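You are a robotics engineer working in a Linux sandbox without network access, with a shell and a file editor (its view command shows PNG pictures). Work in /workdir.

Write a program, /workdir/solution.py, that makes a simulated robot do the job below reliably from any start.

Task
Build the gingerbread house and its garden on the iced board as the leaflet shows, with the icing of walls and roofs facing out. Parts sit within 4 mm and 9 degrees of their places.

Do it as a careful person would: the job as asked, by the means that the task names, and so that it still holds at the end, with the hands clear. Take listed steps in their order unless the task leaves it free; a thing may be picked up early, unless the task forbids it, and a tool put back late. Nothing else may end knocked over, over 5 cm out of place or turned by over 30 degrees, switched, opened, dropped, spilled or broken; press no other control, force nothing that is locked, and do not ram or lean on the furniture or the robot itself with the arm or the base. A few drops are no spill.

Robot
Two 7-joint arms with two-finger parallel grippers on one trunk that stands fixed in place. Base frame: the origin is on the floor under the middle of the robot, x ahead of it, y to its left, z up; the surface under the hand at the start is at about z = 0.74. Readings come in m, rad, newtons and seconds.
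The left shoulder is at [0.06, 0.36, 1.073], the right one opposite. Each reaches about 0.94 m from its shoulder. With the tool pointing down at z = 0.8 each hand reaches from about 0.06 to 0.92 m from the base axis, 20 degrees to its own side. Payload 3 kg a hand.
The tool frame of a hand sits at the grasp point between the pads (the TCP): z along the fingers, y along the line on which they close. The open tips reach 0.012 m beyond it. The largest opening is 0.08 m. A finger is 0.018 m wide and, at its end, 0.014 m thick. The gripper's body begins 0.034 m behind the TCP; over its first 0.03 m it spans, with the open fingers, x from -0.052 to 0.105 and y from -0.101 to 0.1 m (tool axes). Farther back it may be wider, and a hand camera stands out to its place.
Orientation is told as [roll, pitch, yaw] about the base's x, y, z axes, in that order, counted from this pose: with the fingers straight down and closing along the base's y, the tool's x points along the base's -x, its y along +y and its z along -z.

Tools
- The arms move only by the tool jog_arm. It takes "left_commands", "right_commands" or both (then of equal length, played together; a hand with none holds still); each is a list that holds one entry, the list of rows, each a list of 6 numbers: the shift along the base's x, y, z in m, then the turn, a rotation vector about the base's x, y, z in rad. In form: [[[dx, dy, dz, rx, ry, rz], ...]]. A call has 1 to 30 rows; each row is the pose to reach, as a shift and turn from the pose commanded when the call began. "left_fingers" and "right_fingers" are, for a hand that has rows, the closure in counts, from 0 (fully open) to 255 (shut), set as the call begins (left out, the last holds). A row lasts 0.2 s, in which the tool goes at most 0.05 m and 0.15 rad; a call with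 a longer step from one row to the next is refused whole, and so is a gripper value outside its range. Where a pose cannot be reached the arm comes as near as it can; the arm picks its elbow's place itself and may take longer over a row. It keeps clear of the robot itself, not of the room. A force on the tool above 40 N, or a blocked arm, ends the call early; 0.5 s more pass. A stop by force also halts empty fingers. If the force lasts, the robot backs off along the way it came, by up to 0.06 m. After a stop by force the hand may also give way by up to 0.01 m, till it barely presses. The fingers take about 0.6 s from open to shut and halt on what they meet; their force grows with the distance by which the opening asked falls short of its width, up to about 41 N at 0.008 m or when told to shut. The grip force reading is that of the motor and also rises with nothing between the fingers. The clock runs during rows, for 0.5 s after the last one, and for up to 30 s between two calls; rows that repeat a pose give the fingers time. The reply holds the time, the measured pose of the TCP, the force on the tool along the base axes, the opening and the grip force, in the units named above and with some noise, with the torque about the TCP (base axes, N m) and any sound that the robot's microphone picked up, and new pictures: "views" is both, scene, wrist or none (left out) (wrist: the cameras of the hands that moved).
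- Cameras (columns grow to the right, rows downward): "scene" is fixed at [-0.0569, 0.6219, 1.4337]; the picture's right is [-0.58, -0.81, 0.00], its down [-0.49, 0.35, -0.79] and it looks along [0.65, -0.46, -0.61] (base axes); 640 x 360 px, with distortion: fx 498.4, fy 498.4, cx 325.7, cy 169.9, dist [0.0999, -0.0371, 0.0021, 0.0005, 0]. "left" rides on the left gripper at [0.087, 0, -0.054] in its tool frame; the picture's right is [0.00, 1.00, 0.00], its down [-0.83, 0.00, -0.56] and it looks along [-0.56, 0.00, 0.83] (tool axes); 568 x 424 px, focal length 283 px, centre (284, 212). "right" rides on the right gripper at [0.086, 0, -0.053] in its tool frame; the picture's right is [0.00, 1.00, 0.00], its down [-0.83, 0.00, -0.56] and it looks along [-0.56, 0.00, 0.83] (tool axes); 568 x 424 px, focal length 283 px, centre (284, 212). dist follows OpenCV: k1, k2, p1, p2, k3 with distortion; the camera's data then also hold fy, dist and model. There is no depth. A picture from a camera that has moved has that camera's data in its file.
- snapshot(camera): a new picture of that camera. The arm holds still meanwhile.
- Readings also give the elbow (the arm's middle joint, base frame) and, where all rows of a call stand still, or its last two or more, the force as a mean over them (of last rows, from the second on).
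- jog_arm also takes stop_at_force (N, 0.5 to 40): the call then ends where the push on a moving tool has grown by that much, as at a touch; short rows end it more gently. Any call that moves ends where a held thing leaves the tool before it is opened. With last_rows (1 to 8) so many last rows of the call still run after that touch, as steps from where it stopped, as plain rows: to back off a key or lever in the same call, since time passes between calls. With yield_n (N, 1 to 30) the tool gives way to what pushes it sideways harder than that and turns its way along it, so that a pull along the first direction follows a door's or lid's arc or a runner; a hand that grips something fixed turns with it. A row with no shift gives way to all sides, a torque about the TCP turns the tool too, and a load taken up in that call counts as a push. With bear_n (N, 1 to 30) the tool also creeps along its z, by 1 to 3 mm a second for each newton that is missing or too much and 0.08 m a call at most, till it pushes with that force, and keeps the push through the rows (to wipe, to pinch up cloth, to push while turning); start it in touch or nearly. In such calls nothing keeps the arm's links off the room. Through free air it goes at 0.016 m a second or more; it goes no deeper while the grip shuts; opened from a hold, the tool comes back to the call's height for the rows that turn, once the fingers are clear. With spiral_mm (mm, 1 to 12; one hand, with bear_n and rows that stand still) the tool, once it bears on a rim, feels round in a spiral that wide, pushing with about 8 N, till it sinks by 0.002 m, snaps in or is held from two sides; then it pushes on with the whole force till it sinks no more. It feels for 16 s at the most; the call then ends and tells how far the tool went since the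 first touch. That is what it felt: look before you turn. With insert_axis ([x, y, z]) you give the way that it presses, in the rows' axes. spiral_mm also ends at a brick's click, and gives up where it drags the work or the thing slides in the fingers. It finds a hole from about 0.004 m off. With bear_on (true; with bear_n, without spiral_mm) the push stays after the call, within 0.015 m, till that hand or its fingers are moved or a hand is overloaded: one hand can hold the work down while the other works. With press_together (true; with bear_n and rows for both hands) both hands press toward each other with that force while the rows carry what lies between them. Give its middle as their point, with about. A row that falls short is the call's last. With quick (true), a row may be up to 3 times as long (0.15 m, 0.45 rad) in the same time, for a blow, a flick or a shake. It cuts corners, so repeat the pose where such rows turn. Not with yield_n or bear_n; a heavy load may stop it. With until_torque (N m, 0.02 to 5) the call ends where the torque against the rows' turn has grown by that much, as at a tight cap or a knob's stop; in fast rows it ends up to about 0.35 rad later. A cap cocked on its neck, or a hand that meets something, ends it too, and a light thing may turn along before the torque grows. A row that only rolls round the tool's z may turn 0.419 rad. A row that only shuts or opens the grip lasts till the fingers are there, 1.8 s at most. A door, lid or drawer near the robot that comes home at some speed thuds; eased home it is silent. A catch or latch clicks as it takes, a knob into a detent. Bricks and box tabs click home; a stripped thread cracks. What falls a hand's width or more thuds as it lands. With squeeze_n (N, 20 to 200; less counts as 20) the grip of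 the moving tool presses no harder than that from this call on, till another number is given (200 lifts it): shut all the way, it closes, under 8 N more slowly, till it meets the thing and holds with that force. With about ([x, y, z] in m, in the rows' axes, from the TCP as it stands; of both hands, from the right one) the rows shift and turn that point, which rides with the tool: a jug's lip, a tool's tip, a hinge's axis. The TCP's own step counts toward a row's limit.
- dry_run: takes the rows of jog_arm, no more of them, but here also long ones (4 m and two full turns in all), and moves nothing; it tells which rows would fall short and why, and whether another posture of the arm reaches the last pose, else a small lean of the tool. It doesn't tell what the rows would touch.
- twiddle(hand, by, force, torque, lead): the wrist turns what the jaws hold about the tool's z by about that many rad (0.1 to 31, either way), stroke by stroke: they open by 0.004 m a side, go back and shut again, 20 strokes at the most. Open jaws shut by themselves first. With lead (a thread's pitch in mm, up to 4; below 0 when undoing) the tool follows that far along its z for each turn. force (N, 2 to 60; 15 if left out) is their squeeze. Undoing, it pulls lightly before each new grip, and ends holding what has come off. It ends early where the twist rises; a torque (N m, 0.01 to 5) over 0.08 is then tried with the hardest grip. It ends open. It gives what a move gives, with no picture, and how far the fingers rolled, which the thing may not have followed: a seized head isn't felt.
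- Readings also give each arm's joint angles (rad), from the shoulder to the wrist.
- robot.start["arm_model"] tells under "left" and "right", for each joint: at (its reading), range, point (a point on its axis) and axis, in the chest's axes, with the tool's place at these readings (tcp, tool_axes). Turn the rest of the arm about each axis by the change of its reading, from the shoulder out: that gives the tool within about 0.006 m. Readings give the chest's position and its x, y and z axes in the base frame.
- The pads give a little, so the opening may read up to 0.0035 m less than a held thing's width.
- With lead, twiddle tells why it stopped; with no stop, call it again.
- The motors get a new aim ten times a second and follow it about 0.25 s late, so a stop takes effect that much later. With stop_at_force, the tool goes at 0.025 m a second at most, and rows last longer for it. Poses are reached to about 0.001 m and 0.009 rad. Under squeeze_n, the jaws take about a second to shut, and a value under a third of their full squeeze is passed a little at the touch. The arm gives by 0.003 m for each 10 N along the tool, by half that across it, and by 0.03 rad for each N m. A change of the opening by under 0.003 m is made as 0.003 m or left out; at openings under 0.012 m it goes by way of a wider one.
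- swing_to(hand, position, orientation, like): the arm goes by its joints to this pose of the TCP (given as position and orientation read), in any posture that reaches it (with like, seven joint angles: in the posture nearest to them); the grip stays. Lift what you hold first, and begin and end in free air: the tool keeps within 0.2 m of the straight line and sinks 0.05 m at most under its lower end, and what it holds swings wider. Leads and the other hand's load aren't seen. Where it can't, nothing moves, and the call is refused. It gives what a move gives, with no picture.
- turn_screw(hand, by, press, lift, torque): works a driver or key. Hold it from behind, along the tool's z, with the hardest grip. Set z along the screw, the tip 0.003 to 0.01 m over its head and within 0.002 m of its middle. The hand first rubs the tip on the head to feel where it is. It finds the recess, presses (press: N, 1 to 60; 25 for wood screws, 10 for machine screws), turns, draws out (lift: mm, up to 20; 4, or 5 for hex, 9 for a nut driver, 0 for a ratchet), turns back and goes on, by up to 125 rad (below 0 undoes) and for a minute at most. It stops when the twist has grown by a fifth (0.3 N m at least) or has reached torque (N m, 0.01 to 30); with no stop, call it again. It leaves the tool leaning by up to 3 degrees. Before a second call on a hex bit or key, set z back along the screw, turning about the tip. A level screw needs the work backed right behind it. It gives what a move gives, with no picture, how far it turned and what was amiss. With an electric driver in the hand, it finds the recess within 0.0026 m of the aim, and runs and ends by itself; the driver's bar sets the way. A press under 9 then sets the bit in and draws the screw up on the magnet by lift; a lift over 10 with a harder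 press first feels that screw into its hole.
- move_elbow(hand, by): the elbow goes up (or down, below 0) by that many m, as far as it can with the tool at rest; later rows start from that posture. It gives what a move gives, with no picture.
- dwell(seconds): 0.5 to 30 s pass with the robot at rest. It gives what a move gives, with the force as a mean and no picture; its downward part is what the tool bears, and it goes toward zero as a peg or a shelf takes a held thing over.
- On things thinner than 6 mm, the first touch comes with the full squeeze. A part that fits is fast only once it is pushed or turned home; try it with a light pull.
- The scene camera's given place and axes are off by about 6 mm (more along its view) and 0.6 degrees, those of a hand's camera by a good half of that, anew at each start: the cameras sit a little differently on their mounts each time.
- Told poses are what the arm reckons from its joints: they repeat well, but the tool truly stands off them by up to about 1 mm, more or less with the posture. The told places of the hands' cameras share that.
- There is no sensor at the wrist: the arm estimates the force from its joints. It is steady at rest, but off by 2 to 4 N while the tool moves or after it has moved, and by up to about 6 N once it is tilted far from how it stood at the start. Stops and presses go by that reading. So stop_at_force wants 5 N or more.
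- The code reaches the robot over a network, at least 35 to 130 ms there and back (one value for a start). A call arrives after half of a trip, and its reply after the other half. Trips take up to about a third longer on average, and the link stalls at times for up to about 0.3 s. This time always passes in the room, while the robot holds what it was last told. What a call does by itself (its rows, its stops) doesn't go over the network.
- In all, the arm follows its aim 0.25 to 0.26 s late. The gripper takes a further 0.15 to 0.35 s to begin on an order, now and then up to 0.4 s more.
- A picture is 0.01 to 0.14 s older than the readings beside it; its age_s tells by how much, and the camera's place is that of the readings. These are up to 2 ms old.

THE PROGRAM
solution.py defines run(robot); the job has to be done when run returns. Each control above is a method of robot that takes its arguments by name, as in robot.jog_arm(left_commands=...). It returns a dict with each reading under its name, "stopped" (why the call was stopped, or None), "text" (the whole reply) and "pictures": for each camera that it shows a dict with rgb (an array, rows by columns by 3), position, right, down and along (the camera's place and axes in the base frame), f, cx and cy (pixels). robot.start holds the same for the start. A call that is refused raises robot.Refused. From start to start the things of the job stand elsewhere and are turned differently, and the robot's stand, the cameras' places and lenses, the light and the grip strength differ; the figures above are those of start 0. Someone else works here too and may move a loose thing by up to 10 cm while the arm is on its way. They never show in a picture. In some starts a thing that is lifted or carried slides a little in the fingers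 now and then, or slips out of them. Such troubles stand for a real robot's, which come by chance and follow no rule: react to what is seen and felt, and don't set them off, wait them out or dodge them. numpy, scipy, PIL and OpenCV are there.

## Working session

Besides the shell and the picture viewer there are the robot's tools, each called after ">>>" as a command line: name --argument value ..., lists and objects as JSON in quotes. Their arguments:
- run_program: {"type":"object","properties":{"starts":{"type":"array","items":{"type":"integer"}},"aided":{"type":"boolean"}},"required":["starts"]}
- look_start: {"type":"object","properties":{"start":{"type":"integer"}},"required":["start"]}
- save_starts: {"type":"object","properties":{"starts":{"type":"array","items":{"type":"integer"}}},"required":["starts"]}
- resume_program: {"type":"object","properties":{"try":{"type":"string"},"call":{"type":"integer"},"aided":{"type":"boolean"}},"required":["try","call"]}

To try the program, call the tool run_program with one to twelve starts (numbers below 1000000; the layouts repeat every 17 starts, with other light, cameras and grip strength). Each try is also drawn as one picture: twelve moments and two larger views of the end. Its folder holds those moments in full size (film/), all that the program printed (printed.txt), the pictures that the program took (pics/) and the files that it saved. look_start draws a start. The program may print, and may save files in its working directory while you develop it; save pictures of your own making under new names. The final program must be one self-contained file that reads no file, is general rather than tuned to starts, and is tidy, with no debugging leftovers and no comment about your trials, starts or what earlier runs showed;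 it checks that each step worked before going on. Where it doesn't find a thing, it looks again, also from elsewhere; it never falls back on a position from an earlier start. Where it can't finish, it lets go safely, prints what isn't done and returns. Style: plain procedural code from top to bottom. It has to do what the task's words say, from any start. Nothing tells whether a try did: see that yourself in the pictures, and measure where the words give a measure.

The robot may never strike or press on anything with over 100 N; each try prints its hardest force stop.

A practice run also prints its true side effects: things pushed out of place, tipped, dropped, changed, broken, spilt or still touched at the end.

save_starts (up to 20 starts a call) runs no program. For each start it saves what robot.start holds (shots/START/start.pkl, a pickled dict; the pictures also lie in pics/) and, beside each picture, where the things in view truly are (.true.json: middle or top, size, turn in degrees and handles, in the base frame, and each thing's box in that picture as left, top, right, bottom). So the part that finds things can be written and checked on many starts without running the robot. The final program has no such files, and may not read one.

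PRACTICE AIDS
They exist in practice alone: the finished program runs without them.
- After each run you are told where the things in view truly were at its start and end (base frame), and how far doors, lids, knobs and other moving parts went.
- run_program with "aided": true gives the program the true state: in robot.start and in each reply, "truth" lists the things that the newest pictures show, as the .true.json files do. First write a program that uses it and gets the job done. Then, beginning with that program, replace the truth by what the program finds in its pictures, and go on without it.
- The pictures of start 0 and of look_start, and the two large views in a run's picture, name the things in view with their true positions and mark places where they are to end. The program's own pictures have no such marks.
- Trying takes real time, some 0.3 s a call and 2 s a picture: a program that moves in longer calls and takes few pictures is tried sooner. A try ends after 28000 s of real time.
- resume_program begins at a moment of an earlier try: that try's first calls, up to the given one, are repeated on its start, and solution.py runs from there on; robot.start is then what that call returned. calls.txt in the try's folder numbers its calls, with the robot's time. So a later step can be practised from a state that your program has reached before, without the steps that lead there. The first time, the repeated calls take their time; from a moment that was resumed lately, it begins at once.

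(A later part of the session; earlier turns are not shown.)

```bash
cd /workdir && cat src/d_arm.py
```

```text
# ---------------------------------------------------------------------------------------------------
# The arms: their shape, their reach and their moves
# ---------------------------------------------------------------------------------------------------

FULL_OPENING = 80 * MM
SQUEEZE = 20                      # newtons; gingerbread cracks in a harder grip
TOUCH = 7                         # newtons at which a careful move stops
FINGERS_DOWN = np.diag([-1.0, 1.0, -1.0])
PALM = np.array([[(-23, -103, -50), (23, 103, -33)], [(-35, -106, -105), (35, 106, -50)],
                 [(-53, -23, -94), (-30, 23, -42)], [(66, -24, -64), (105, 24, -41)], [(66, -24, -90), (115, 24, -60)],
                 [(30, -12, -115), (90, 12, -66)], [(-50, -50, -250), (50, 50, -105)]]) * MM
FINGER = np.array([[(-9, 0, -10), (9, 14.5, 10.5)], [(-10.5, 0, -22), (10.5, 21, -10)],
                   [(-10.5, 0, -36), (10.5, 27, -22)]]) * MM
LINK_RADIUS = 68 * MM
HANDS_APART = 9 * MM              # what a travelling hand keeps from the other one
BOX_CORNERS = np.indices((2, 2, 2)).reshape(3, -1).T


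class Dropped(Trouble):
    """The held part has left the fingers."""


def hand_boxes(opening):
    finger = FINGER + (0, min(opening, FULL_OPENING) / 2, 0)
    return np.concatenate([finger, np.sort(finger * (1, -1, 1), axis=1), PALM])


def box_points(boxes, spacing):
    grids = [np.stack(np.meshgrid(*[np.linspace(a, b, int((b - a) / spacing) + 2) for a, b in box.T]), -1)
             for box in boxes]
    return np.vstack([grid[np.isclose(grid[..., None, :], box).any((-1, -2))] for grid, box in zip(grids, boxes)])


def tool_pose(job, hand):
    rotation = Rotation.from_euler("xyz", job.reading[hand + "_orientation"]).as_matrix()
    return frame(rotation @ FINGERS_DOWN, job.reading[hand + "_position"] + job.bias[hand])


def joint_angles(job, hand):
    return np.array(job.reading[hand + "_joint angles"])


def forward(arm, joints):
    """For rows of joint angles: the tool's poses, and a point on each joint's axis with that axis."""
    moved = np.tile(np.eye(4), (len(joints), 1, 1))
    points, axes = np.zeros((2, len(joints), 7, 3))
    for k, (point, axis) in enumerate(zip(arm["points"], arm["axes"])):
        points[:, k] = moved[:, :3, :3] @ point + moved[:, :3, 3]
        axes[:, k] = moved[:, :3, :3] @ axis
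        angle = (joints[:, k] - arm["at"][k])[:, None, None]
        cross = np.cross(np.eye(3), axis)
        step = np.tile(np.eye(4), (len(joints), 1, 1))
        step[:, :3, :3] += np.sin(angle) * cross + (1 - np.cos(angle)) * (cross @ cross)
        step[:, :3, 3] = point - step[:, :3, :3] @ point
        moved = moved @ step
    return moved @ arm["tool"], points, axes


def read_arm(start, hand):
    model = start["arm_model"][hand]
    chest = frame(np.array(start["chest axes"]).T, start["chest position"])
    limits = np.array(model["range"]) + (0.1, -0.1)
    limits[3, 0], limits[5, 0] = 0.66, 0.2     # short of the stretched elbow and the stretched wrist
    return dict(at=np.array(model["at"]), limits=limits, points=carry(chest, np.array(model["point"])),
                axes=unit(np.array(model["axis"]) @ chest[:3, :3].T),
                tool=chest @ frame(Rotation.from_matrix(np.array(model["tool_axes"]).T).as_matrix(), model["tcp"]))


def solve_joints(arm, poses, joints=None):
    """Joint angles for each of the poses, and a cost of that posture: infinite where there is none."""
    low, high = arm["limits"].T
    if not len(poses):
        return np.zeros((0, 7)), np.zeros(0)
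    if joints is None:
        wrist = poses[:, :3, 3] - 0.2 * poses[:, :3, 2] - arm["points"][0]
        swing = -np.arctan2(wrist[:, 1], wrist[:, 0])
        upright = poses[:, :3, :3] @ FINGERS_DOWN
        roll = np.arctan2(upright[:, 1, 0] - upright[:, 0, 1], upright[:, 0, 0] + upright[:, 1, 1]) + swing
        middle = (low[6] + high[6]) / 2
        joints = np.tile([0, 0.4, 0, 1.8, 0, 1.0, 0], (len(poses), 1))
        joints[:, 0], joints[:, 6] = swing, (roll - middle + np.pi) % (2 * np.pi) - np.pi + middle
    joints = np.clip(joints, low, high)
    ease = np.array([1, 1, 0.25, 1, 1, 1, 1])
    solved, active = np.zeros(len(poses), bool), np.arange(len(poses))
    for _ in range(30):
        tools, points, axes = forward(arm, joints[active])
        miss = np.c_[(poses[active, :3, 3] - tools[:, :3, 3]) * 3, rotation_vector(poses[active] @ inverse(tools))]
        done = np.linalg.norm(miss, axis=1) < 0.003
        solved[active[done]] = True
        effect = np.concatenate([np.cross(axes, tools[:, None, :3, 3] - points) * 3, axes], 2)[~done]
        active, miss = active[~done], miss[~done]
        if not len(active):
            break
        weighted = effect * ease[:, None]
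        step = (weighted @ np.linalg.solve(np.swapaxes(effect, 1, 2) @ weighted + 0.002 * np.eye(6),
                                           miss[..., None]))[..., 0]
        step /= np.maximum(np.abs(step).max(1, keepdims=True) / 0.4, 1)
        joints[active] = np.clip(joints[active] + step, low, high)
    room = np.minimum(joints - low, high - joints)
    cost = np.sum(np.maximum(1 - room / 0.4, 0) ** 2, 1) + 0.15 * (joints[:, 2] ** 2 + joints[:, 4] ** 2)
    return joints, np.where(solved, cost, np.inf)


def link_balls(arm, joints):
    """For rows of joint angles, the middles of balls that cover the forearm and the wrist."""
    _, points, _ = forward(arm, joints)
    forearm = [points[:, 3] + (points[:, 5] - points[:, 3]) * share for share in np.linspace(0, 1, 6)]
    return np.stack(forearm + [points[:, 6]], 1)


def surroundings(job, without=(), other_than=None):
    """What a hand has to keep clear of: points with a margin each, and the big flat things.

    Where the hand is named, that includes the other arm. While a part is missing, it includes all the room
    in which that part could stand."""
    things = [thing for thing in standing_things(job) if not among(thing, without)]
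    groups = [(carry(thing["pose"], thing["shape"]["skin"]), thing.get("margin", 0)) for thing in things]
    if other_than:
        other = OTHER[other_than]
        groups += hand_points(tool_pose(job, other), job.reading[other + "_opening"], HANDS_APART)
        groups.append((link_balls(job.arms[other], joint_angles(job, other)[None])[0], LINK_RADIUS))
        if job.held[other]:
            groups.append((carry(job.held[other]["pose"], job.held[other]["shape"]["skin"]), 3 * MM))
    floor = job.table + UNSEEN_HEIGHT * bool(missing_parts(job))
    return gather(floor, groups, [thing for thing in things if thing["shape"]["radius"] > 0.15])


def hand_points(pose, opening, margin=2 * MM):
    boxes = hand_boxes(opening)
    return [(carry(pose, box_points(boxes[:6], 7 * MM)), margin),
            (carry(pose, box_points(boxes[6:], 18 * MM)), margin + 10 * MM)]


def gather(table, groups, slabs=()):
    groups = [(np.zeros((1, 3)), 0)] + groups
    return SimpleNamespace(points=np.vstack([points for points, _ in groups]), table=table, slabs=slabs,
                           margins=np.concatenate([np.full(len(points), margin) for points, margin in groups]))


def boxes_clearance(around, pose, boxes, horizon=25 * MM):
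    """How far the boxes, given in the frame of the pose, stay from the surroundings, up to the horizon."""
    local = (around.points - pose[:3, 3]) @ pose[:3, :3]
    reach = (horizon + around.margins)[:, None]
    near = ((local > boxes[:, 0].min(0) - reach) & (local < boxes[:, 1].max(0) + reach)).all(1)
    corners = carry(pose, boxes[:, BOX_CORNERS, [0, 1, 2]].reshape(-1, 3))
    gaps = [horizon, corners[:, 2].min() - around.table]
    gaps += [box_distance(slab["shape"]["box"][None], carry(inverse(slab["pose"]), corners)).min()
             - slab.get("margin", 0) for slab in around.slabs]
    if near.any():
        gaps.append((box_distance(boxes, local[near]) - around.margins[near]).min())
    return min(gaps)


def links_clearance(around, balls):
    gaps = np.linalg.norm(around.points[::4, None] - balls[-3:], axis=2).min(1) - around.margins[::4]
    wide = around.margins >= LINK_RADIUS
    arms = np.linalg.norm(around.points[wide, None] - balls, axis=2).min(initial=1) - LINK_RADIUS
    return min(gaps.min(), arms, balls[:, 2].min() - around.table) - LINK_RADIUS


def setbacks_at(job, hand, tools, radius):
    """For each pose of the tool, how often things have gone wrong with the hand about there."""
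    return sum((np.abs(tools - tool)[:, :3] < (0.35, 0.35, 0.35, radius)).all((1, 2)) for tool in job.setbacks[hand])


def rows_to(job, hand, poses):
    """The poses as rows of a call: shifts and turns from the pose that the hand was last sent to."""
    rows = np.c_[poses[:, :3, 3] - job.aim[hand][:3, 3], rotation_vector(poses @ inverse(job.aim[hand]))]
    for last, row in zip(rows, rows[1:]):
        long_way = row[3:] - 2 * np.pi * unit(row[3:])
        if np.linalg.norm(long_way - last[3:]) < np.linalg.norm(row[3:] - last[3:]):
            row[3:] = long_way
    return rows


def blend(a, b, share):
    rotation = turn(*rotation_vector(b @ inverse(a)) * share) @ a
    return frame(rotation[:3, :3], a[:3, 3] + (b[:3, 3] - a[:3, 3]) * share)


def subdivide(start, poses, step, swing):
    """A path from the start through the poses, in steps no longer than step that turn no more than swing."""
    path = []
    for a, b in zip([start] + list(poses), poses):
        distance, angle = gap_between(a, b)
        count = int(max(distance / step, angle / swing)) + 1
        path += [blend(a, b, (k + 1) / count) for k in range(count)]


def jog(job, hand, poses, **options):
    """One call of jog_arm. Keeps track of where the hand was sent, and of what it holds."""
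    options[hand + "_commands"] = [rows_to(job, hand, poses).tolist()]
    try:
        job.reading = job.robot.jog_arm(squeeze_n=SQUEEZE, **options)
    except job.robot.Refused as refusal:
        raise Trouble(f"a move of the {hand} hand was refused: {refusal}") from None
    now, stopped = tool_pose(job, hand), job.reading["stopped"]
    lag = np.r_[poses[-1][:3, 3] - now[:3, 3], rotation_vector(poses[-1] @ inverse(now))]
    bounds = np.repeat([0.6 * MM, 0.006], 3)
    lag = np.zeros(6) if stopped else np.clip(lag, -bounds, bounds)
    job.aim[hand] = frame((turn(*lag[3:]) @ now)[:3, :3], now[:3, 3] + lag[:3])
    part = job.held[hand]
    if part:
        part["pose"] = shifted(now @ job.in_hand[hand], job.sag[hand])
        if "left the tool" in str(stopped) or job.reading[hand + "_opening"] < 2 * MM:
            job.held[hand] = None
            raise Dropped(f"the {part['kind']} slipped out of the {hand} hand")
    return stopped


def follow(job, hand, poses, step, **options):
    """Moves the hand through the poses. Gives why it was stopped, if it was."""
    path = subdivide(job.aim[hand], poses, step, 0.11)
    while len(path):
        turned = np.linalg.norm(rows_to(job, hand, path[:30])[:, 3:], axis=1)
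        count = np.argmax(turned > 2.2) if turned.max() > 2.2 else 30
        stopped = jog(job, hand, path[:count], **options)
        if stopped:
            return stopped
        if gap_between(job.aim[hand], path[:count][-1])[0] > 4 * MM or gap_between(job.aim[hand], path[:count][-1])[1] > 0.03:
            return "out of reach"
        path = path[count:]
    return None


def set_opening(job, hand, opening):
    """Opens the fingers that far, or shuts them on what lies between them, and waits till they are there."""
    counts = int(round(255 * (1 - np.clip(opening / FULL_OPENING, 0, 1))))
    jog(job, hand, job.aim[hand][None], **{hand + "_fingers": counts})
    for _ in range(4):
        before = job.reading[hand + "_opening"]
        if opening and abs(before - opening) < 1.5 * MM:
            break
        jog(job, hand, job.aim[hand][None])
        if abs(job.reading[hand + "_opening"] - before) < 0.4 * MM:
            break
    return job.reading[hand + "_opening"]


def robot_agrees(job, hand, path):
    """Asks the robot whether it can take the hand along the path."""
    picks = np.unique(np.linspace(len(path) - 1, 0, 30).round().astype(int))
    try:
        reply = job.robot.dry_run(**{hand + "_commands": [rows_to(job, hand, path)[picks].tolist()]})
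    except job.robot.Refused:
        return False
    return "fall short" not in reply["text"]


def path_is_clear(job, hand, path, seeds, around, opening):
    """Whether the hand, its arm and its load stay clear along the path. Only at its ends may they be close to a thing."""
    joints, cost = solve_joints(job.arms[hand], path, seeds)
    if not np.isfinite(cost[2:]).all():
        return False
    balls, boxes, part = link_balls(job.arms[hand], joints), hand_boxes(opening), job.held[hand]
    tests = [lambda k: boxes_clearance(around, path[k], boxes), lambda k: links_clearance(around, balls[k])]
    if part:
        tests.append(lambda k: boxes_clearance(around, path[k] @ job.in_hand[hand], part["shape"]["box"][None]))
    along = np.r_[0, np.cumsum(np.linalg.norm(np.diff(path[:, :3, 3], axis=0), axis=1))]
    for test in tests:
        needed = np.minimum(np.minimum(test(0) + 0.1 * along, test(-1) + 0.1 * (along[-1] - along)) - 1 * MM, 18 * MM)
        if test(-1) < -1 * MM or any(test(k) < needed[k] for k in np.argsort(np.abs(along - along[-1] / 2))):
            return False
    return True


def find_route(job, hand, goal, around, opening):
    """Stretches that take the hand to the goal: straight if that is free, else up, across and down."""
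    arm, start = job.arms[hand], job.aim[hand]
    target, cost = solve_joints(arm, goal[None])
    if not np.isfinite(cost[0]):
        return None
    now = joint_angles(job, hand)
    count = int(max(np.abs(target - now).max() / 0.1, gap_between(start, goal)[0] / 0.02)) + 2
    shares = np.linspace(0, 1, count + 1)[1:]
    joints = now + (target - now) * shares[:, None]
    turning = forward(arm, joints)[0]
    turning[-1] = goal
    lowest = min(start[2, 3], goal[2, 3])
    for height, draw in [(0, 0)] + [(lowest + rise, draw) for rise in (0.02, 0.04, 0.06, 0.09, 0.12, 0.16, 0.2, 0.26)
                                    for draw in (0, 0.3)]:
        ends = []
        for pose in (start, goal):
            rise = max(height - pose[2, 3], 0)
            ends.append(shifted(pose, rise * (UP + draw * unit(arm["points"][0] - pose[:3, 3]))))
        across = turning.copy()
        across[:, :3, 3] = ends[0][:3, 3] + (ends[1][:3, 3] - ends[0][:3, 3]) * shares[:, None]
        across[:, :3, 3] += np.outer(np.sin(np.pi * shares), unit(arm["points"][0] - across[count // 2, :3, 3])) * draw / 5
        up, down = subdivide(start, [ends[0]], 15 * MM, 1), subdivide(ends[1], [goal], 15 * MM, 1)
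        path = np.concatenate([start[None], up, across, down])
        seeds = np.concatenate([np.tile(now, (len(up) + 1, 1)), joints, np.tile(target, (len(down), 1))])
        if path_is_clear(job, hand, path, seeds, around, opening) and robot_agrees(job, hand, path):
            thinned = across[np.unique(np.linspace(count - 1, 0, max(count // 2, 1)).round().astype(int))]
            return [[ends[0]]] * (len(up) > 1) + [list(thinned)] + [[goal]] * (len(down) > 1)
    return None


def try_travel(job, hand, goal, opening=None):
    """Takes the hand to the goal by a clear route, if there is one. Empty fingers narrow before, or widen after."""
    now = job.reading[hand + "_opening"]
    opening = now if opening is None else opening
    route = find_route(job, hand, goal, surroundings(job, other_than=hand), min(now, opening))
    if route is None:
        return False
    if opening < now - 1 * MM:
        set_opening(job, hand, opening)
    for stretch in route:
        stopped = follow(job, hand, stretch, 30 * MM if job.held[hand] else 45 * MM)
        if stopped:
            raise Trouble(f"the {hand} hand was stopped on its way: {stopped}")
    if opening > now + 1 * MM:
        set_opening(job, hand, opening)
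    return True


def park(job, hand):
    """Takes the hand to its own side, well above the table. A load stays over the table, and low."""
    shoulder = job.arms[hand]["points"][0]
    goals = [frame(FINGERS_DOWN, (shoulder[0] + ahead, shoulder[1] + SIDE[hand] * out, job.table + height))
             for ahead, out, height in ((0.42, 0.04, 0.3), (0.36, 0.14, 0.34), (0.5, 0.1, 0.38))]
    if job.held[hand]:
        goals = [frame(rotation, carry(job.board["pose"], np.array([-0.05, SIDE[hand] * out, 0.2])))
                 for rotation in (job.aim[hand][:3, :3], FINGERS_DOWN) for out in (0.2, 0.3)]
    return any(gap_between(job.aim[hand], goal)[0] < 5 * MM or try_travel(job, hand, goal) for goal in goals)


def travel(job, hand, goal, opening=None):
    """Takes the hand to the goal. The other hand makes way if it has to."""
    if try_travel(job, hand, goal, opening):
        return
    if not job.held[OTHER[hand]] and park(job, OTHER[hand]) and try_travel(job, hand, goal, opening):
        return
    if not (park(job, hand) and try_travel(job, hand, goal, opening)):
        raise Trouble(f"the {hand} hand finds no way")
```

```bash
cd /workdir && cat src/e_board.py src/f_search.py
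```

```text
# ---------------------------------------------------------------------------------------------------
# Looking: where to hold a camera, where the board is, and how the cameras sit on the hands
# ---------------------------------------------------------------------------------------------------

def resting_parts(job):
    return [part for part in job.parts if part["pose"] is not None and not among(part, job.held.values())]


def standing_things(job):
    return job.fixtures + resting_parts(job)


def hand_faces(job, hand):
    boxes = hand_boxes(job.reading[hand + "_opening"]) + np.array([[-1], [1]]) * (1.5 * MM, 0, 1.5 * MM)
    return [face for box in boxes for face in box_faces(box)], tool_pose(job, hand)


def take_view(job, hand):
    """A new picture from the hand's camera, once the arm is at rest."""
    jog(job, hand, job.aim[hand][None], views="wrist")
    view = make_view(job.reading["pictures"][hand], job.balance[hand])
    return dict(view, hand=hand, hands=[hand_faces(job, each) for each in HANDS],
                camera=shifted(view["told"], job.offset[hand]) @ job.mount[hand],
                told_tool=shifted(tool_pose(job, hand), -job.bias[hand]))


def in_scene(job, view, without=()):
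    """The view with the hands and all known things drawn in, but for those left out."""
    things = standing_things(job) + [part for part in job.held.values() if part]
    return with_known(view, view["hands"] + [(thing["shape"]["faces"], thing["pose"]) for thing in things
                                             if not among(thing, without)])


def cameras_around(target, distances):
    """Camera poses that look at the target, with the heading, dip, roll and distance of each."""
    grid = np.meshgrid(np.arange(-180, 180, 15) * DEG, np.array([20, 30, 42, 55, 70, 85]) * DEG,
                       np.array([0, -40, 40, -90, 90, 180]) * DEG, distances)
    heading, dip, roll, distance = [values.ravel() for values in grid]
    cameras = np.tile(np.eye(4), (len(roll), 1, 1))
    cameras[:, :3, :3] = Rotation.from_euler("ZYZ", np.c_[heading, dip + 90 * DEG, roll + 90 * DEG]).as_matrix()
    cameras[:, :3, 3] = target - cameras[:, :3, 2] * distance[:, None]
    return SimpleNamespace(poses=cameras, along=cameras[:, :3, 2], heading=heading, dip=dip, roll=roll, distance=distance)


def hidden_share(job, camera, points, things):
    view = dict(camera=camera, f=200.0, centre=np.array([80.0, 80.0]), size=np.array([160, 160]))
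    return 1 - pixel_index(with_known(view, things), points)[1].mean()


def aim_camera(job, hand, cameras, cost, points=None, blockers=(), keep_off=()):
    """Takes the hand to the least costly of the camera poses that it can reach, and that shows the points."""
    tools = cameras.poses @ inverse(job.lens[hand] @ job.mount[hand])
    joints, strain = solve_joints(job.arms[hand], tools)
    effort = np.abs(joints - joint_angles(job, hand)).max(1)
    cost = cost + 0.5 * strain + 0.12 * effort + 0.6 * np.maximum(tools[:, 2, 2] + 0.75, 0)
    cost += 0.5 * setbacks_at(job, hand, tools, 0.1)
    around = surroundings(job, other_than=hand)
    boxes = np.concatenate([hand_boxes(0)[:6], hand_boxes(FULL_OPENING)])
    balls = link_balls(job.arms[hand], joints)
    choices = []
    for k in np.argsort(cost)[:np.isfinite(cost).sum()]:
        if len(choices) >= 40 or (len(choices) >= 4 and cost[k] > min(choices)[0]):
            break
        if all(min(boxes_clearance(zone, tools[k], boxes), links_clearance(zone, balls[k])) > 20 * MM
               for zone in (around, *keep_off)):
            hidden = 0 if points is None else hidden_share(job, cameras.poses[k], points, blockers)
            choices.append((cost[k] + 3 * hidden, k))
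    return any(try_travel(job, hand, tools[k], FULL_OPENING) for _, k in sorted(choices)[:8])


def look_at(job, hand, target, heading, dip, distance):
    """A view of the target from about that direction and distance, or None if the hand can get nowhere near."""
    cameras = cameras_around(target, distance * np.array([0.85, 1, 1.2, 1.45]))
    along = np.array([np.cos(heading) * np.cos(dip), np.sin(heading) * np.cos(dip), -np.sin(dip)])
    cost = 3 * np.linalg.norm(cameras.along - along, axis=1) + 2 * np.abs(np.log(cameras.distance / distance))
    return take_view(job, hand) if aim_camera(job, hand, cameras, cost) else None


def spot_board(views, height):
    """The board's rough pose, from the dark lines of its slots and rim, and how well they match (0 to 1)."""
    def dark_lines(gray):
        lines = cv2.morphologyEx(gray, cv2.MORPH_CLOSE, np.ones((7, 7), np.uint8)) - gray
        return cv2.GaussianBlur(np.minimum(lines, 0.6), (0, 0), 1.5), cv2.GaussianBlur(gray, (0, 0), 1.5)

    cell = 2.5 * MM
    ground = np.stack(np.meshgrid(np.arange(0.15, 1.15, cell), np.arange(-0.7, 0.7, cell), height), -1)[:, :, 0]
    maps = []
    for view in views:
        gray = np.log(cv2.GaussianBlur(view["image"].min(2), (0, 0), 0.6) + 20)
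        maps.append(dark_lines(sample(gray, project(view, ground))))
    patch = np.stack(np.meshgrid(np.arange(-60, 61) * cell, np.arange(-70, 71) * cell, 0), -1)[:, :, 0]
    best = (-1, None)
    for yaw in np.arange(-180, 180, 6) * DEG:
        local = carry(turn(z=-yaw), patch)
        icing = distance_from(BOARD, np.eye(4), local - (0, 0, 2 * MM)) < 0
        rim = (np.abs(local[..., :2]) < BOARD["box"][1, :2] + 2 * MM).all(-1)
        model = dark_lines(np.where(icing, 1.2, np.where(rim, 0, 0.7)).astype(np.float32))
        scores = [sum(cv2.matchTemplate(seen, part, cv2.TM_CCOEFF_NORMED) for seen, part in zip(both, model)) / 2
                  for both in maps]
        score = np.sum([cv2.dilate(np.clip(each, 0, 1), np.ones((5, 5), np.uint8)) ** 3 for each in scores], 0)
        row, column = np.unravel_index(cv2.GaussianBlur(score, (0, 0), 1.5).argmax(), score.shape)
        if score[row, column] > best[0]:
            best = (score[row, column], shift(*ground[row + 70, column + 60]) @ turn(z=yaw))
    return best[1], min(best[0] ** (1 / 3), 1)


def white_balance(views, board):
    """Gains for red, green and blue that make the board's icing white."""
    icing = carry(board, BOARD["surface"][BOARD["surface"][:, 2] > -1e-6, :3])
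    colours = []
    for view in views:
        index, seen = pixel_index(with_known(view, view["hands"]), icing)
        colours.append(view["picture"]["rgb"][index][seen])
    colours = np.vstack(colours).astype(float) + 1
    colours = colours[(colours.max(1) < 250) & (colours[:, 1] >= np.percentile(colours[:, 1], 25))]
    return np.median(colours[:, 1:2] / colours, 0) if len(colours) else np.ones(3)


def calibrate(job, views, things, reaches):
    """Fits the hand cameras and the upright things, the board first, to the views. Gives the share of edges found.

    A camera sits off on its mount, an arm stands off its told poses, and it does so a little more in each view."""
    spread = np.array([(0.05, 0.05, 0.05, 0.001, 0.001, 0.05)] + [(0.003, 0.003, 0.001, 0.02, 0.003, 0.03)] * len(things[1:])
                      + [np.repeat(pair, 3) for pair in [(6 * MM, 0.01)] * 2 + [(0.6 * MM, 1e-6)] * 2
                         + [(0.4 * MM, 0.0007)] * len(views)])
    twists = np.zeros(spread.shape)
    mounts, offsets, sags = len(things) + np.array([0, 2, 4])
    twists[mounts:offsets] = [to_twist(job.mount[hand]) for hand in HANDS]
    twists[offsets:sags, :3] = [job.offset[hand] for hand in HANDS]
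    starts = [thing["pose"] for thing in things]
    for count, reach in enumerate(reaches):
        rows = []
        for k, view in enumerate(views):
            side = HANDS.index(view["hand"])
            view["camera"] = (shifted(view["told"], twists[offsets + side, :3]) @ from_twist(twists[sags + k])
                              @ from_twist(twists[mounts + side]))
            if count % 3 == 0:
                seen = in_scene(job, view, [job.leaflet])
                view["edges"] = [visible_edges(thing["shape"], thing["pose"], seen) for thing in things]
            for j, (thing, edges) in enumerate(zip(things, view["edges"])):
                points, gradient, misses, weights, _ = match_edges(edges, thing["pose"], view, reach)
                effect = np.zeros((len(points), *twists.shape), np.float32)
                effect[:, j] = motion_effect(points, gradient, thing["pose"])
                effect[:, mounts + side] = effect[:, sags + k] = -motion_effect(points, gradient, view["camera"])
                effect[:, offsets + side, :3] = -gradient
                rows.append((effect.reshape(len(points), twists.size), misses, weights * edges["telling"]))
        effect, misses, weights = [np.concatenate(column) for column in zip(*rows)]
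        twists += robust_solve(effect, misses, weights, twists.ravel(), spread.ravel(), max(reach / 4, 0.6)).reshape(-1, 6)
        for thing, start, twist in zip(things, starts, twists):
            thing["pose"] = start @ from_twist(twist)
    share = np.mean((weights > 0.2) & (np.abs(misses) < 1)) if len(misses) else 0
    if share > 0.4:
        job.table = things[0]["pose"][2, 3] - BOARD_HEIGHT
        for side, hand in enumerate(HANDS):
            job.mount[hand], job.offset[hand] = from_twist(twists[mounts + side]), twists[offsets + side, :3]
            tie_tool_to_camera(job, hand, [view for view in views if view["hand"] == hand])
    return share


def tie_tool_to_camera(job, hand, views):
    """Finds the camera's place on the tool, and the bias by which the tool's readings agree with the camera's."""
    if len(views) > 3:
        effect = np.vstack([np.c_[view["told_tool"][:3, :3], np.eye(3)] for view in views])
        gaps = np.concatenate([(view["told"] - view["told_tool"])[:3, 3] for view in views])
        job.lens[hand][:3, 3], bias = np.linalg.lstsq(effect, gaps, rcond=None)[0].reshape(2, 3)
        job.aim[hand] = shifted(job.aim[hand], bias + job.offset[hand] - job.bias[hand])
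        job.bias[hand] = bias + job.offset[hand]


def find_board(job):
    """Finds the board and calibrates the hand cameras on it."""
    views = [make_view(picture) for picture in job.robot.start["pictures"].values()]
    table = job.table
    for attempt in range(4):
        board, likeness = spot_board(views, table + BOARD_HEIGHT)
        if likeness > 0.45 or attempt:
            job.leaflet = dict(shape=LEAFLET, pose=board @ LEAFLET_BOUND, margin=10 * MM)
            job.fixtures = [job.leaflet]
            close = []
            for hand in HANDS:
                for ahead, heading, dip, distance in ((0, 0, 55, 0.33), (0, -50, 45, 0.3), (-0.03, -90, 62, 0.28),
                                                      (-0.03, 0, 85, 0.27), (-0.02, 35, 50, 0.27)):
                    target = board[:3, 3] + (ahead, 0, 0)
                    close.append(look_at(job, hand, target, SIDE[hand] * heading * DEG, dip * DEG, distance))
                park(job, hand)
            close = [view for view in close if view]
            if len(close) > 5:
                board = spot_board(close, table + BOARD_HEIGHT)[0]
                job.balance = {hand: white_balance([v for v in close if v["hand"] == hand], board) for hand in HANDS}
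                close = [view | make_view(view["picture"], job.balance[view["hand"]]) for view in close]
                board = dict(shape=BOARD, pose=board)
                if calibrate(job, close, [board], (16, 16, 12, 12, 8, 5, 3, 2.5, 2.5)) > 0.5:
                    job.board = board
                    job.fixtures.append(board)
                    return close
        wide = [look_at(job, hand, np.array([0.6, SIDE[hand] * (0.15 + 0.1 * attempt), table]), 0, 60 * DEG, 0.45)
                for hand in HANDS]
        views = [view for view in wide if view] or views
    raise Trouble("the board was not found")
# ---------------------------------------------------------------------------------------------------
# Finding the leaflet and the parts
# ---------------------------------------------------------------------------------------------------

FLIPS = [turn(x=np.pi), turn(y=np.pi), turn(y=np.pi / 2)]
RESTS = np.array([np.eye(4), turn(x=90 * DEG), turn(x=-90 * DEG), turn(y=90 * DEG), turn(y=-90 * DEG), turn(x=np.pi)])
RACK_FLOOR = 4 * MM
SURE, LIKELY = 0.55, 0.38         # shares of a part's edges that have to be seen


def find_leaflet(job, views):
    """The leaflet's pose, from the step between paper and table along its lower edge and sides."""
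    rim = [((x, 0, 0), (0, 0, 1)) for x in np.linspace(-200, 200, 14)]
    rim += [((side * 210, 0, z), (-side, 0, 0)) for side in (1, -1) for z in (15, 35, 55)]
    points, inward = np.array(rim).transpose(1, 0, 2)
    views = [in_scene(job, view, [job.leaflet]) for view in views]
    middle, span = np.array([0.22, 0, 0]), np.array([0.12, 0.16, 40 * DEG])
    for count, step in ((12000, 9), (3000, 4), (2000, 2)):
        tries = middle + span * job.random.uniform(-1, 1, (count, 3))
        poses = np.tile(np.eye(4), (count, 1, 1))
        poses[:, :3, :3] = Rotation.from_euler("z", tries[:, 2:]).as_matrix()
        poses[:, :3, 3] = np.c_[tries[:, :2], np.full(count, -BOARD_HEIGHT)]
        poses = job.board["pose"] @ poses @ LEAFLET_LEAN
        score = np.zeros(count)
        for view in views:
            (inner, seen), (outer, also) = [pixel_index(view, placed_points(poses, (points + s * step * inward) * MM))
                                            for s in (1, -1)]
            score += np.sum((view["maps"]["white"][inner] - view["maps"]["white"][outer]) * seen * also, 1)
        middle, span = tries[score.argmax()], np.array([0.1, 0.3, 0.25]) * span
    return poses[score.argmax()]


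def placed_points(poses, points):
    return points.astype(np.float32) @ np.swapaxes(poses[:, :3, :3], 1, 2).astype(np.float32) \
        + poses[:, None, :3, 3].astype(np.float32)


def gain_map(view, colour):
    """For each pixel: 1 where it has the colour and nothing known accounts for that, -1 where it has not."""
    if colour not in view["gains"]:
        seen = cv2.morphologyEx(view["maps"][colour], cv2.MORPH_CLOSE, np.ones((5, 5), np.uint8))
        view["gains"][colour] = np.where(explained(view, colour), 0.2 * seen, seen) - (1 - seen)
    return view["gains"][colour]


def surface_sample(shape, count):
    area = np.cumsum(shape["surface"][:, 6])
    picks = np.searchsorted(area, (np.arange(count) * 0.618034 % 1) * area[-1])
    return shape["surface"][picks], shape["surface_colours"][picks]


def colour_score(shape, poses, views, count):
    """For each pose: how much of the shape lies on its own colours, and how much of it is in sight at all."""
    surface, colours = surface_sample(shape, count)
    points = placed_points(poses, surface[:, :3])
    score, seen = np.zeros((2, len(poses)))
    for view in views:
        to_eye = np.einsum("nji,nj->ni", poses[:, :3, :3], view["camera"][:3, 3] - poses[:, :3, 3]) - shape["middle"]
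        index, visible = pixel_index(view, points)
        weight = np.maximum(unit(to_eye) @ surface[:, 3:6].T, 0) * visible
        for colour in set(colours):
            own = colours == colour
            score += np.sum(weight[:, own] * gain_map(view, colour)[index[0][:, own], index[1][:, own]], 1)
        seen += weight.sum(1)
    return score / count, seen / count


def best_views(views, point, count):
    """Those of the views that show the point from nearest."""
    cloud = point + 0.02 * np.vstack([np.eye(3), -np.eye(3)[:2], np.zeros((1, 3))])
    worth = [pixel_index(view, cloud)[1].mean() / np.linalg.norm(view["camera"][:3, 3] - point) for view in views]
    return [views[k] for k in np.argsort(worth)[::-1][:count] if worth[k] > 0] or views[:1]


def floor_height(job, points):
    local = carry(inverse(job.board["pose"]), points)
    return job.table + BOARD_HEIGHT * (np.abs(local[..., :2]) < BOARD["box"][1, :2]).all(-1)


def colour_cloud(job, colour, views, middle, span):
    """Points in a box on the table that have the colour in the views, with nothing known to account for it."""
    points = job.random.uniform(-1, 1, (int(5e5 * span[0] * span[1] * 4) + 30000, 3))
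    points = np.c_[middle[:2] + points[:, :2] * span[:2], job.table + 3 * MM + points[:, 2] ** 2 * span[2]]
    score, seen = np.zeros((2, len(points)))
    for view in views:
        index, visible = pixel_index(view, points.astype(np.float32))
        score += gain_map(view, colour)[index] * visible
        seen += visible
    return points[(score > 0.3 * seen) & (score > 1.1)]


def lowest_corner(shape, poses):
    return (poses[:, 2, :3] @ shape["corners"].T).min(1) + poses[:, 2, 3]


def scatter(job, shape, cloud, count):
    """Random poses with their middles in the cloud. Most of them rest on a side, the others lean."""
    random = job.random
    poses = RESTS[random.choice(6, count, p=[0.4, 0.22, 0.22, 0.05, 0.05, 0.06])]
    leaning = random.random(count) < 0.3
    lean = Rotation.from_rotvec(random.normal(0, 0.5, (count, 3)) * leaning[:, None])
    poses[:, :3, :3] = (Rotation.from_euler("z", random.uniform(0, 2 * np.pi, (count, 1))) * lean).as_matrix() @ poses[:, :3, :3]
    middles = cloud[random.integers(len(cloud), size=count)]
    poses[:, :3, 3] = middles - poses[:, :3, :3] @ shape["middle"]
    above = lowest_corner(shape, poses) - floor_height(job, middles)
    poses[:, 2, 3] -= np.where(random.random(count) < 0.75, above, np.minimum(above, 0))
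    return poses


def climb(job, shape, poses, views):
    """Lets each of the poses drift to a better colour score nearby."""
    random, count, brood = job.random, len(poses), 12
    for scale in np.geomspace(1, 0.15, 14):
        steps = random.normal(0, scale, (count, brood, 6)) * np.repeat([7 * MM, 0.2], 3)
        steps[:, ::2, 2:5] = 0
        steps[:, 0] = 0
        tries = np.repeat(poses, brood, 0) @ shift(*shape["middle"])
        tries[:, :3, :3] = Rotation.from_rotvec(steps[..., 3:].reshape(-1, 3)).as_matrix() @ tries[:, :3, :3]
        tries = shifted(tries, steps[..., :3].reshape(-1, 3)) @ shift(*-shape["middle"])
        tries[:, 2, 3] += np.maximum(job.table - lowest_corner(shape, tries), 0)
        scores = colour_score(shape, tries, views, 90)[0].reshape(count, brood)
        poses = tries[np.arange(count) * brood + scores.argmax(1)]
    return poses, scores.max(1)


def distinct(shape, poses, scores, count, apart):
    """The best of the poses that put the shape's box in different places."""
    marks = placed_points(poses, np.array([shape["middle"], *[shape["middle"] + axis for axis in np.diag(shape["box"][1] - shape["middle"])]]))
    marks[:, 1:] = np.abs(marks[:, 1:] - marks[:, :1])
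    order, kept = np.argsort(-scores)[:40 * count], []
    while len(order) and len(kept) < count:
        kept.append(order[0])
        order = order[np.abs(marks[order] - marks[order[0]]).max((1, 2)) > apart]
    return poses[kept]


def judged_fit(shape, pose, views, spread, reaches, **options):
    """A fit, with how sure it is by edges and colours, and its merit against other fits in the same views."""
    pose, share, evidence = fit_pose(shape, pose, views, spread, reaches, **options)
    score, seen = colour_score(shape, pose[None], views, 600)
    colour = step_up(score[0] / (seen[0] + 0.01), -0.4, 0.3)
    return SimpleNamespace(pose=pose, sureness=share * colour, colour=colour, views=views, evidence=evidence,
                           merit=share * colour * max(score[0], 0.01) * shape["surface"][:, 6].sum())


def tracked_fit(job, shape, pose, views, spread, about, tries):
    """Fits a part that has most likely stayed at the pose. A fit farther off, by about spread, has to be clearly better."""
    stayed = judged_fit(shape, pose, views, np.minimum(spread, np.repeat([0.25 * MM, 0.003], 3)), (2.5, 2, 2),
                        about=about, creases=True)
    fits = []
    while len(fits) < tries and max(fit.sureness for fit in fits + [stayed]) < (0.88, 0.75, 0.75, 0.75, SURE)[min(len(fits), 4)]:
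        start = about @ from_twist(job.random.normal(size=6) * spread * min(len(fits) / 6, 1.5)) @ inverse(about) @ pose
        fits.append(judged_fit(shape, start, views, spread, (9, 7, 5, 4, 3, 2, 2, 2), about=about, creases=True))
    moved = max(fits, key=lambda fit: fit.sureness * fit.merit, default=stayed)
    return moved if moved.sureness > stayed.sureness + 0.08 and moved.merit > stayed.merit else stayed


def is_doubtful(fit):
    """Whether the views speak against a fit. Few edges may stand out where a part is seen against its like."""
    return fit.sureness < 0.3 if fit.evidence > 40 else fit.colour < 0.4


def settled(job, shape, pose):
    """The pose of a resting part, set level and onto the floor under it where it is nearly so."""
    middle = carry(pose, shape["middle"])
    axis = np.abs(pose[2, :3]).argmax()
    level = turn(*np.cross(pose[:3, axis] * np.sign(pose[2, axis]), UP))
    level = shift(*middle) @ level @ shift(*-middle) @ pose
    if np.linalg.norm(carry(level, shape["corners"]) - carry(pose, shape["corners"]), axis=1).max() > 2.5 * MM:
        return pose
    floors = job.table + np.array([0, BOARD_HEIGHT - SLOT_DEPTH, BOARD_HEIGHT] + [RACK_FLOOR] * shape["plate"])
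    fall = min(floors - lowest_corner(shape, level[None])[0], key=abs)
    return shifted(level, fall * UP * (abs(fall) < 2 * MM))


def refit(job, shape, pose, views):
    """Fits a resting part from a rough pose."""
    fit = judged_fit(shape, pose, views, np.repeat([6 * MM, 0.12], 3), (7, 7, 5, 4, 3, 2, 2, 2))
    sunk = step_up(job.table - lowest_corner(shape, fit.pose[None])[0], 2 * MM, 10 * MM)
    fit.sureness, fit.merit = fit.sureness * (1 - sunk), fit.merit * (1 - sunk)
    return fit


def icing_forward(shape, pose, views):
    """Evidence that a plate's icing lies on its -y face (above 0) or on its other face (below 0)."""
    solid = shape["solids"][0]
    grid = np.stack(np.meshgrid(*[np.arange(solid["low"][k], solid["high"][k], 1.3 * MM) for k in range(3)]), -1)[0]
    grid = grid[outline_distance(solid, grid) < -2.5 * MM]
    evidence = 0
    for view in views:
        to_eye = unit(carry(inverse(pose), view["camera"][:3, 3]) - shape["middle"])
        index, visible = pixel_index(view, carry(pose, grid * (1, -np.sign(to_eye[1]), 1)))
        if visible.sum() > 50 and abs(to_eye[1]) > 0.3:
            blue = view["image"][index][visible, 2] + 8
            iced = np.mean(blue > 1.8 * np.median(blue))
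            evidence -= to_eye[1] * visible.mean() * np.clip(iced / 0.03 - 1, -1, 1)
    return evidence


def search(job, shape, views, middle, span):
    """The best fit of the shape in a box on the table, or None if its colour is not there."""
    cloud = colour_cloud(job, shape["colour"], views, middle, span)
    if len(cloud) < 2:
        return None
    poses = scatter(job, shape, cloud, int(np.clip(12 * len(cloud), 3000, 16000)))
    poses = distinct(shape, poses, colour_score(shape, poses, views, 36)[0], 50, 12 * MM)
    poses = distinct(shape, *climb(job, shape, poses, views), 6, 8 * MM)
    fits = [refit(job, shape, pose, best_views(views, carry(pose, shape["middle"]), 6)) for pose in poses]
    best = max(fits, key=lambda fit: fit.sureness * fit.merit)
    centre = shift(*shape["middle"])
    flipped = climb(job, shape, np.array([best.pose @ centre @ flip @ inverse(centre) for flip in FLIPS]), best.views)[0]
    return max([best] + [refit(job, shape, pose, best.views) for pose in (best.pose, *flipped)], key=lambda fit: fit.merit)


def likeliest_part(job, part, fit):
    """Among the missing parts that look alike, the one that fits best where this one was found, with its fit."""
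    best = part, fit
    for rival in job.parts:
        shape = rival["shape"]
        if (rival["pose"] is None and shape is not part["shape"] and shape["colour"] == part["shape"]["colour"]
                and 0.7 < shape["radius"] / part["shape"]["radius"] < 1.45):
            starts = np.array([fit.pose, fit.pose @ shift(*part["shape"]["middle"] - shape["middle"])])
            for start in (fit.pose, *climb(job, shape, starts, fit.views)[0]):
                other = refit(job, shape, start, fit.views)
                if other.merit > best[1].merit:
                    best = rival, other
    return best


def search_missing(job, views, middle, span, needed):
    """Looks for the parts without a pose, the large ones first. Gives the places of finds that were not sure enough."""
    hints = []
    for part in sorted(job.parts, key=lambda each: -each["shape"]["surface"][:, 6].sum()):
        while part["pose"] is None:
            seen = [in_scene(job, view) for view in views]
            fit = search(job, part["shape"], seen, middle, span)
            if fit is None or fit.sureness < needed:
                hints += [carry(fit.pose, part["shape"]["middle"])] if fit and fit.sureness > 0.1 else []
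                break
            found, fit = likeliest_part(job, part, fit)
            turned = found["shape"]["plate"] and icing_forward(found["shape"], fit.pose, seen) < 0
            found["pose"] = settled(job, found["shape"], fit.pose) @ turn(z=np.pi * turned)
    return hints


def is_racked(job, part):
    return (part["pose"] is not None and part["shape"]["plate"] and part["pose"][2, 2] > 0.95
            and 1.5 * MM < part["pose"][2, 3] - job.table < 8 * MM)


def racks_under(job, parts):
    """The racks: one runs under each row of upright plates that stand a little above the table."""
    racked = [part for part in parts if is_racked(job, part)]
    racks = []
    for part in sorted(racked, key=lambda each: -each["shape"]["box"][1, 0]):
        pose = shift(*part["pose"][:2, 3], job.table) @ turn(z=heading_of(part["pose"]))
        row = [other for other in racked if (np.abs(carry(inverse(pose), other["pose"][:3, 3])[:2]) < (0.17, 0.01)).all()]
        if among(part, row):
            ends = np.concatenate([carry(inverse(pose) @ other["pose"], other["shape"]["corners"])[:, 0] for other in row])
            racks.append(dict(shape=rack_shape(ends.min() / MM - 6, ends.max() / MM + 6), pose=pose))
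            racked = [other for other in racked if not among(other, row)]
    return racks
```

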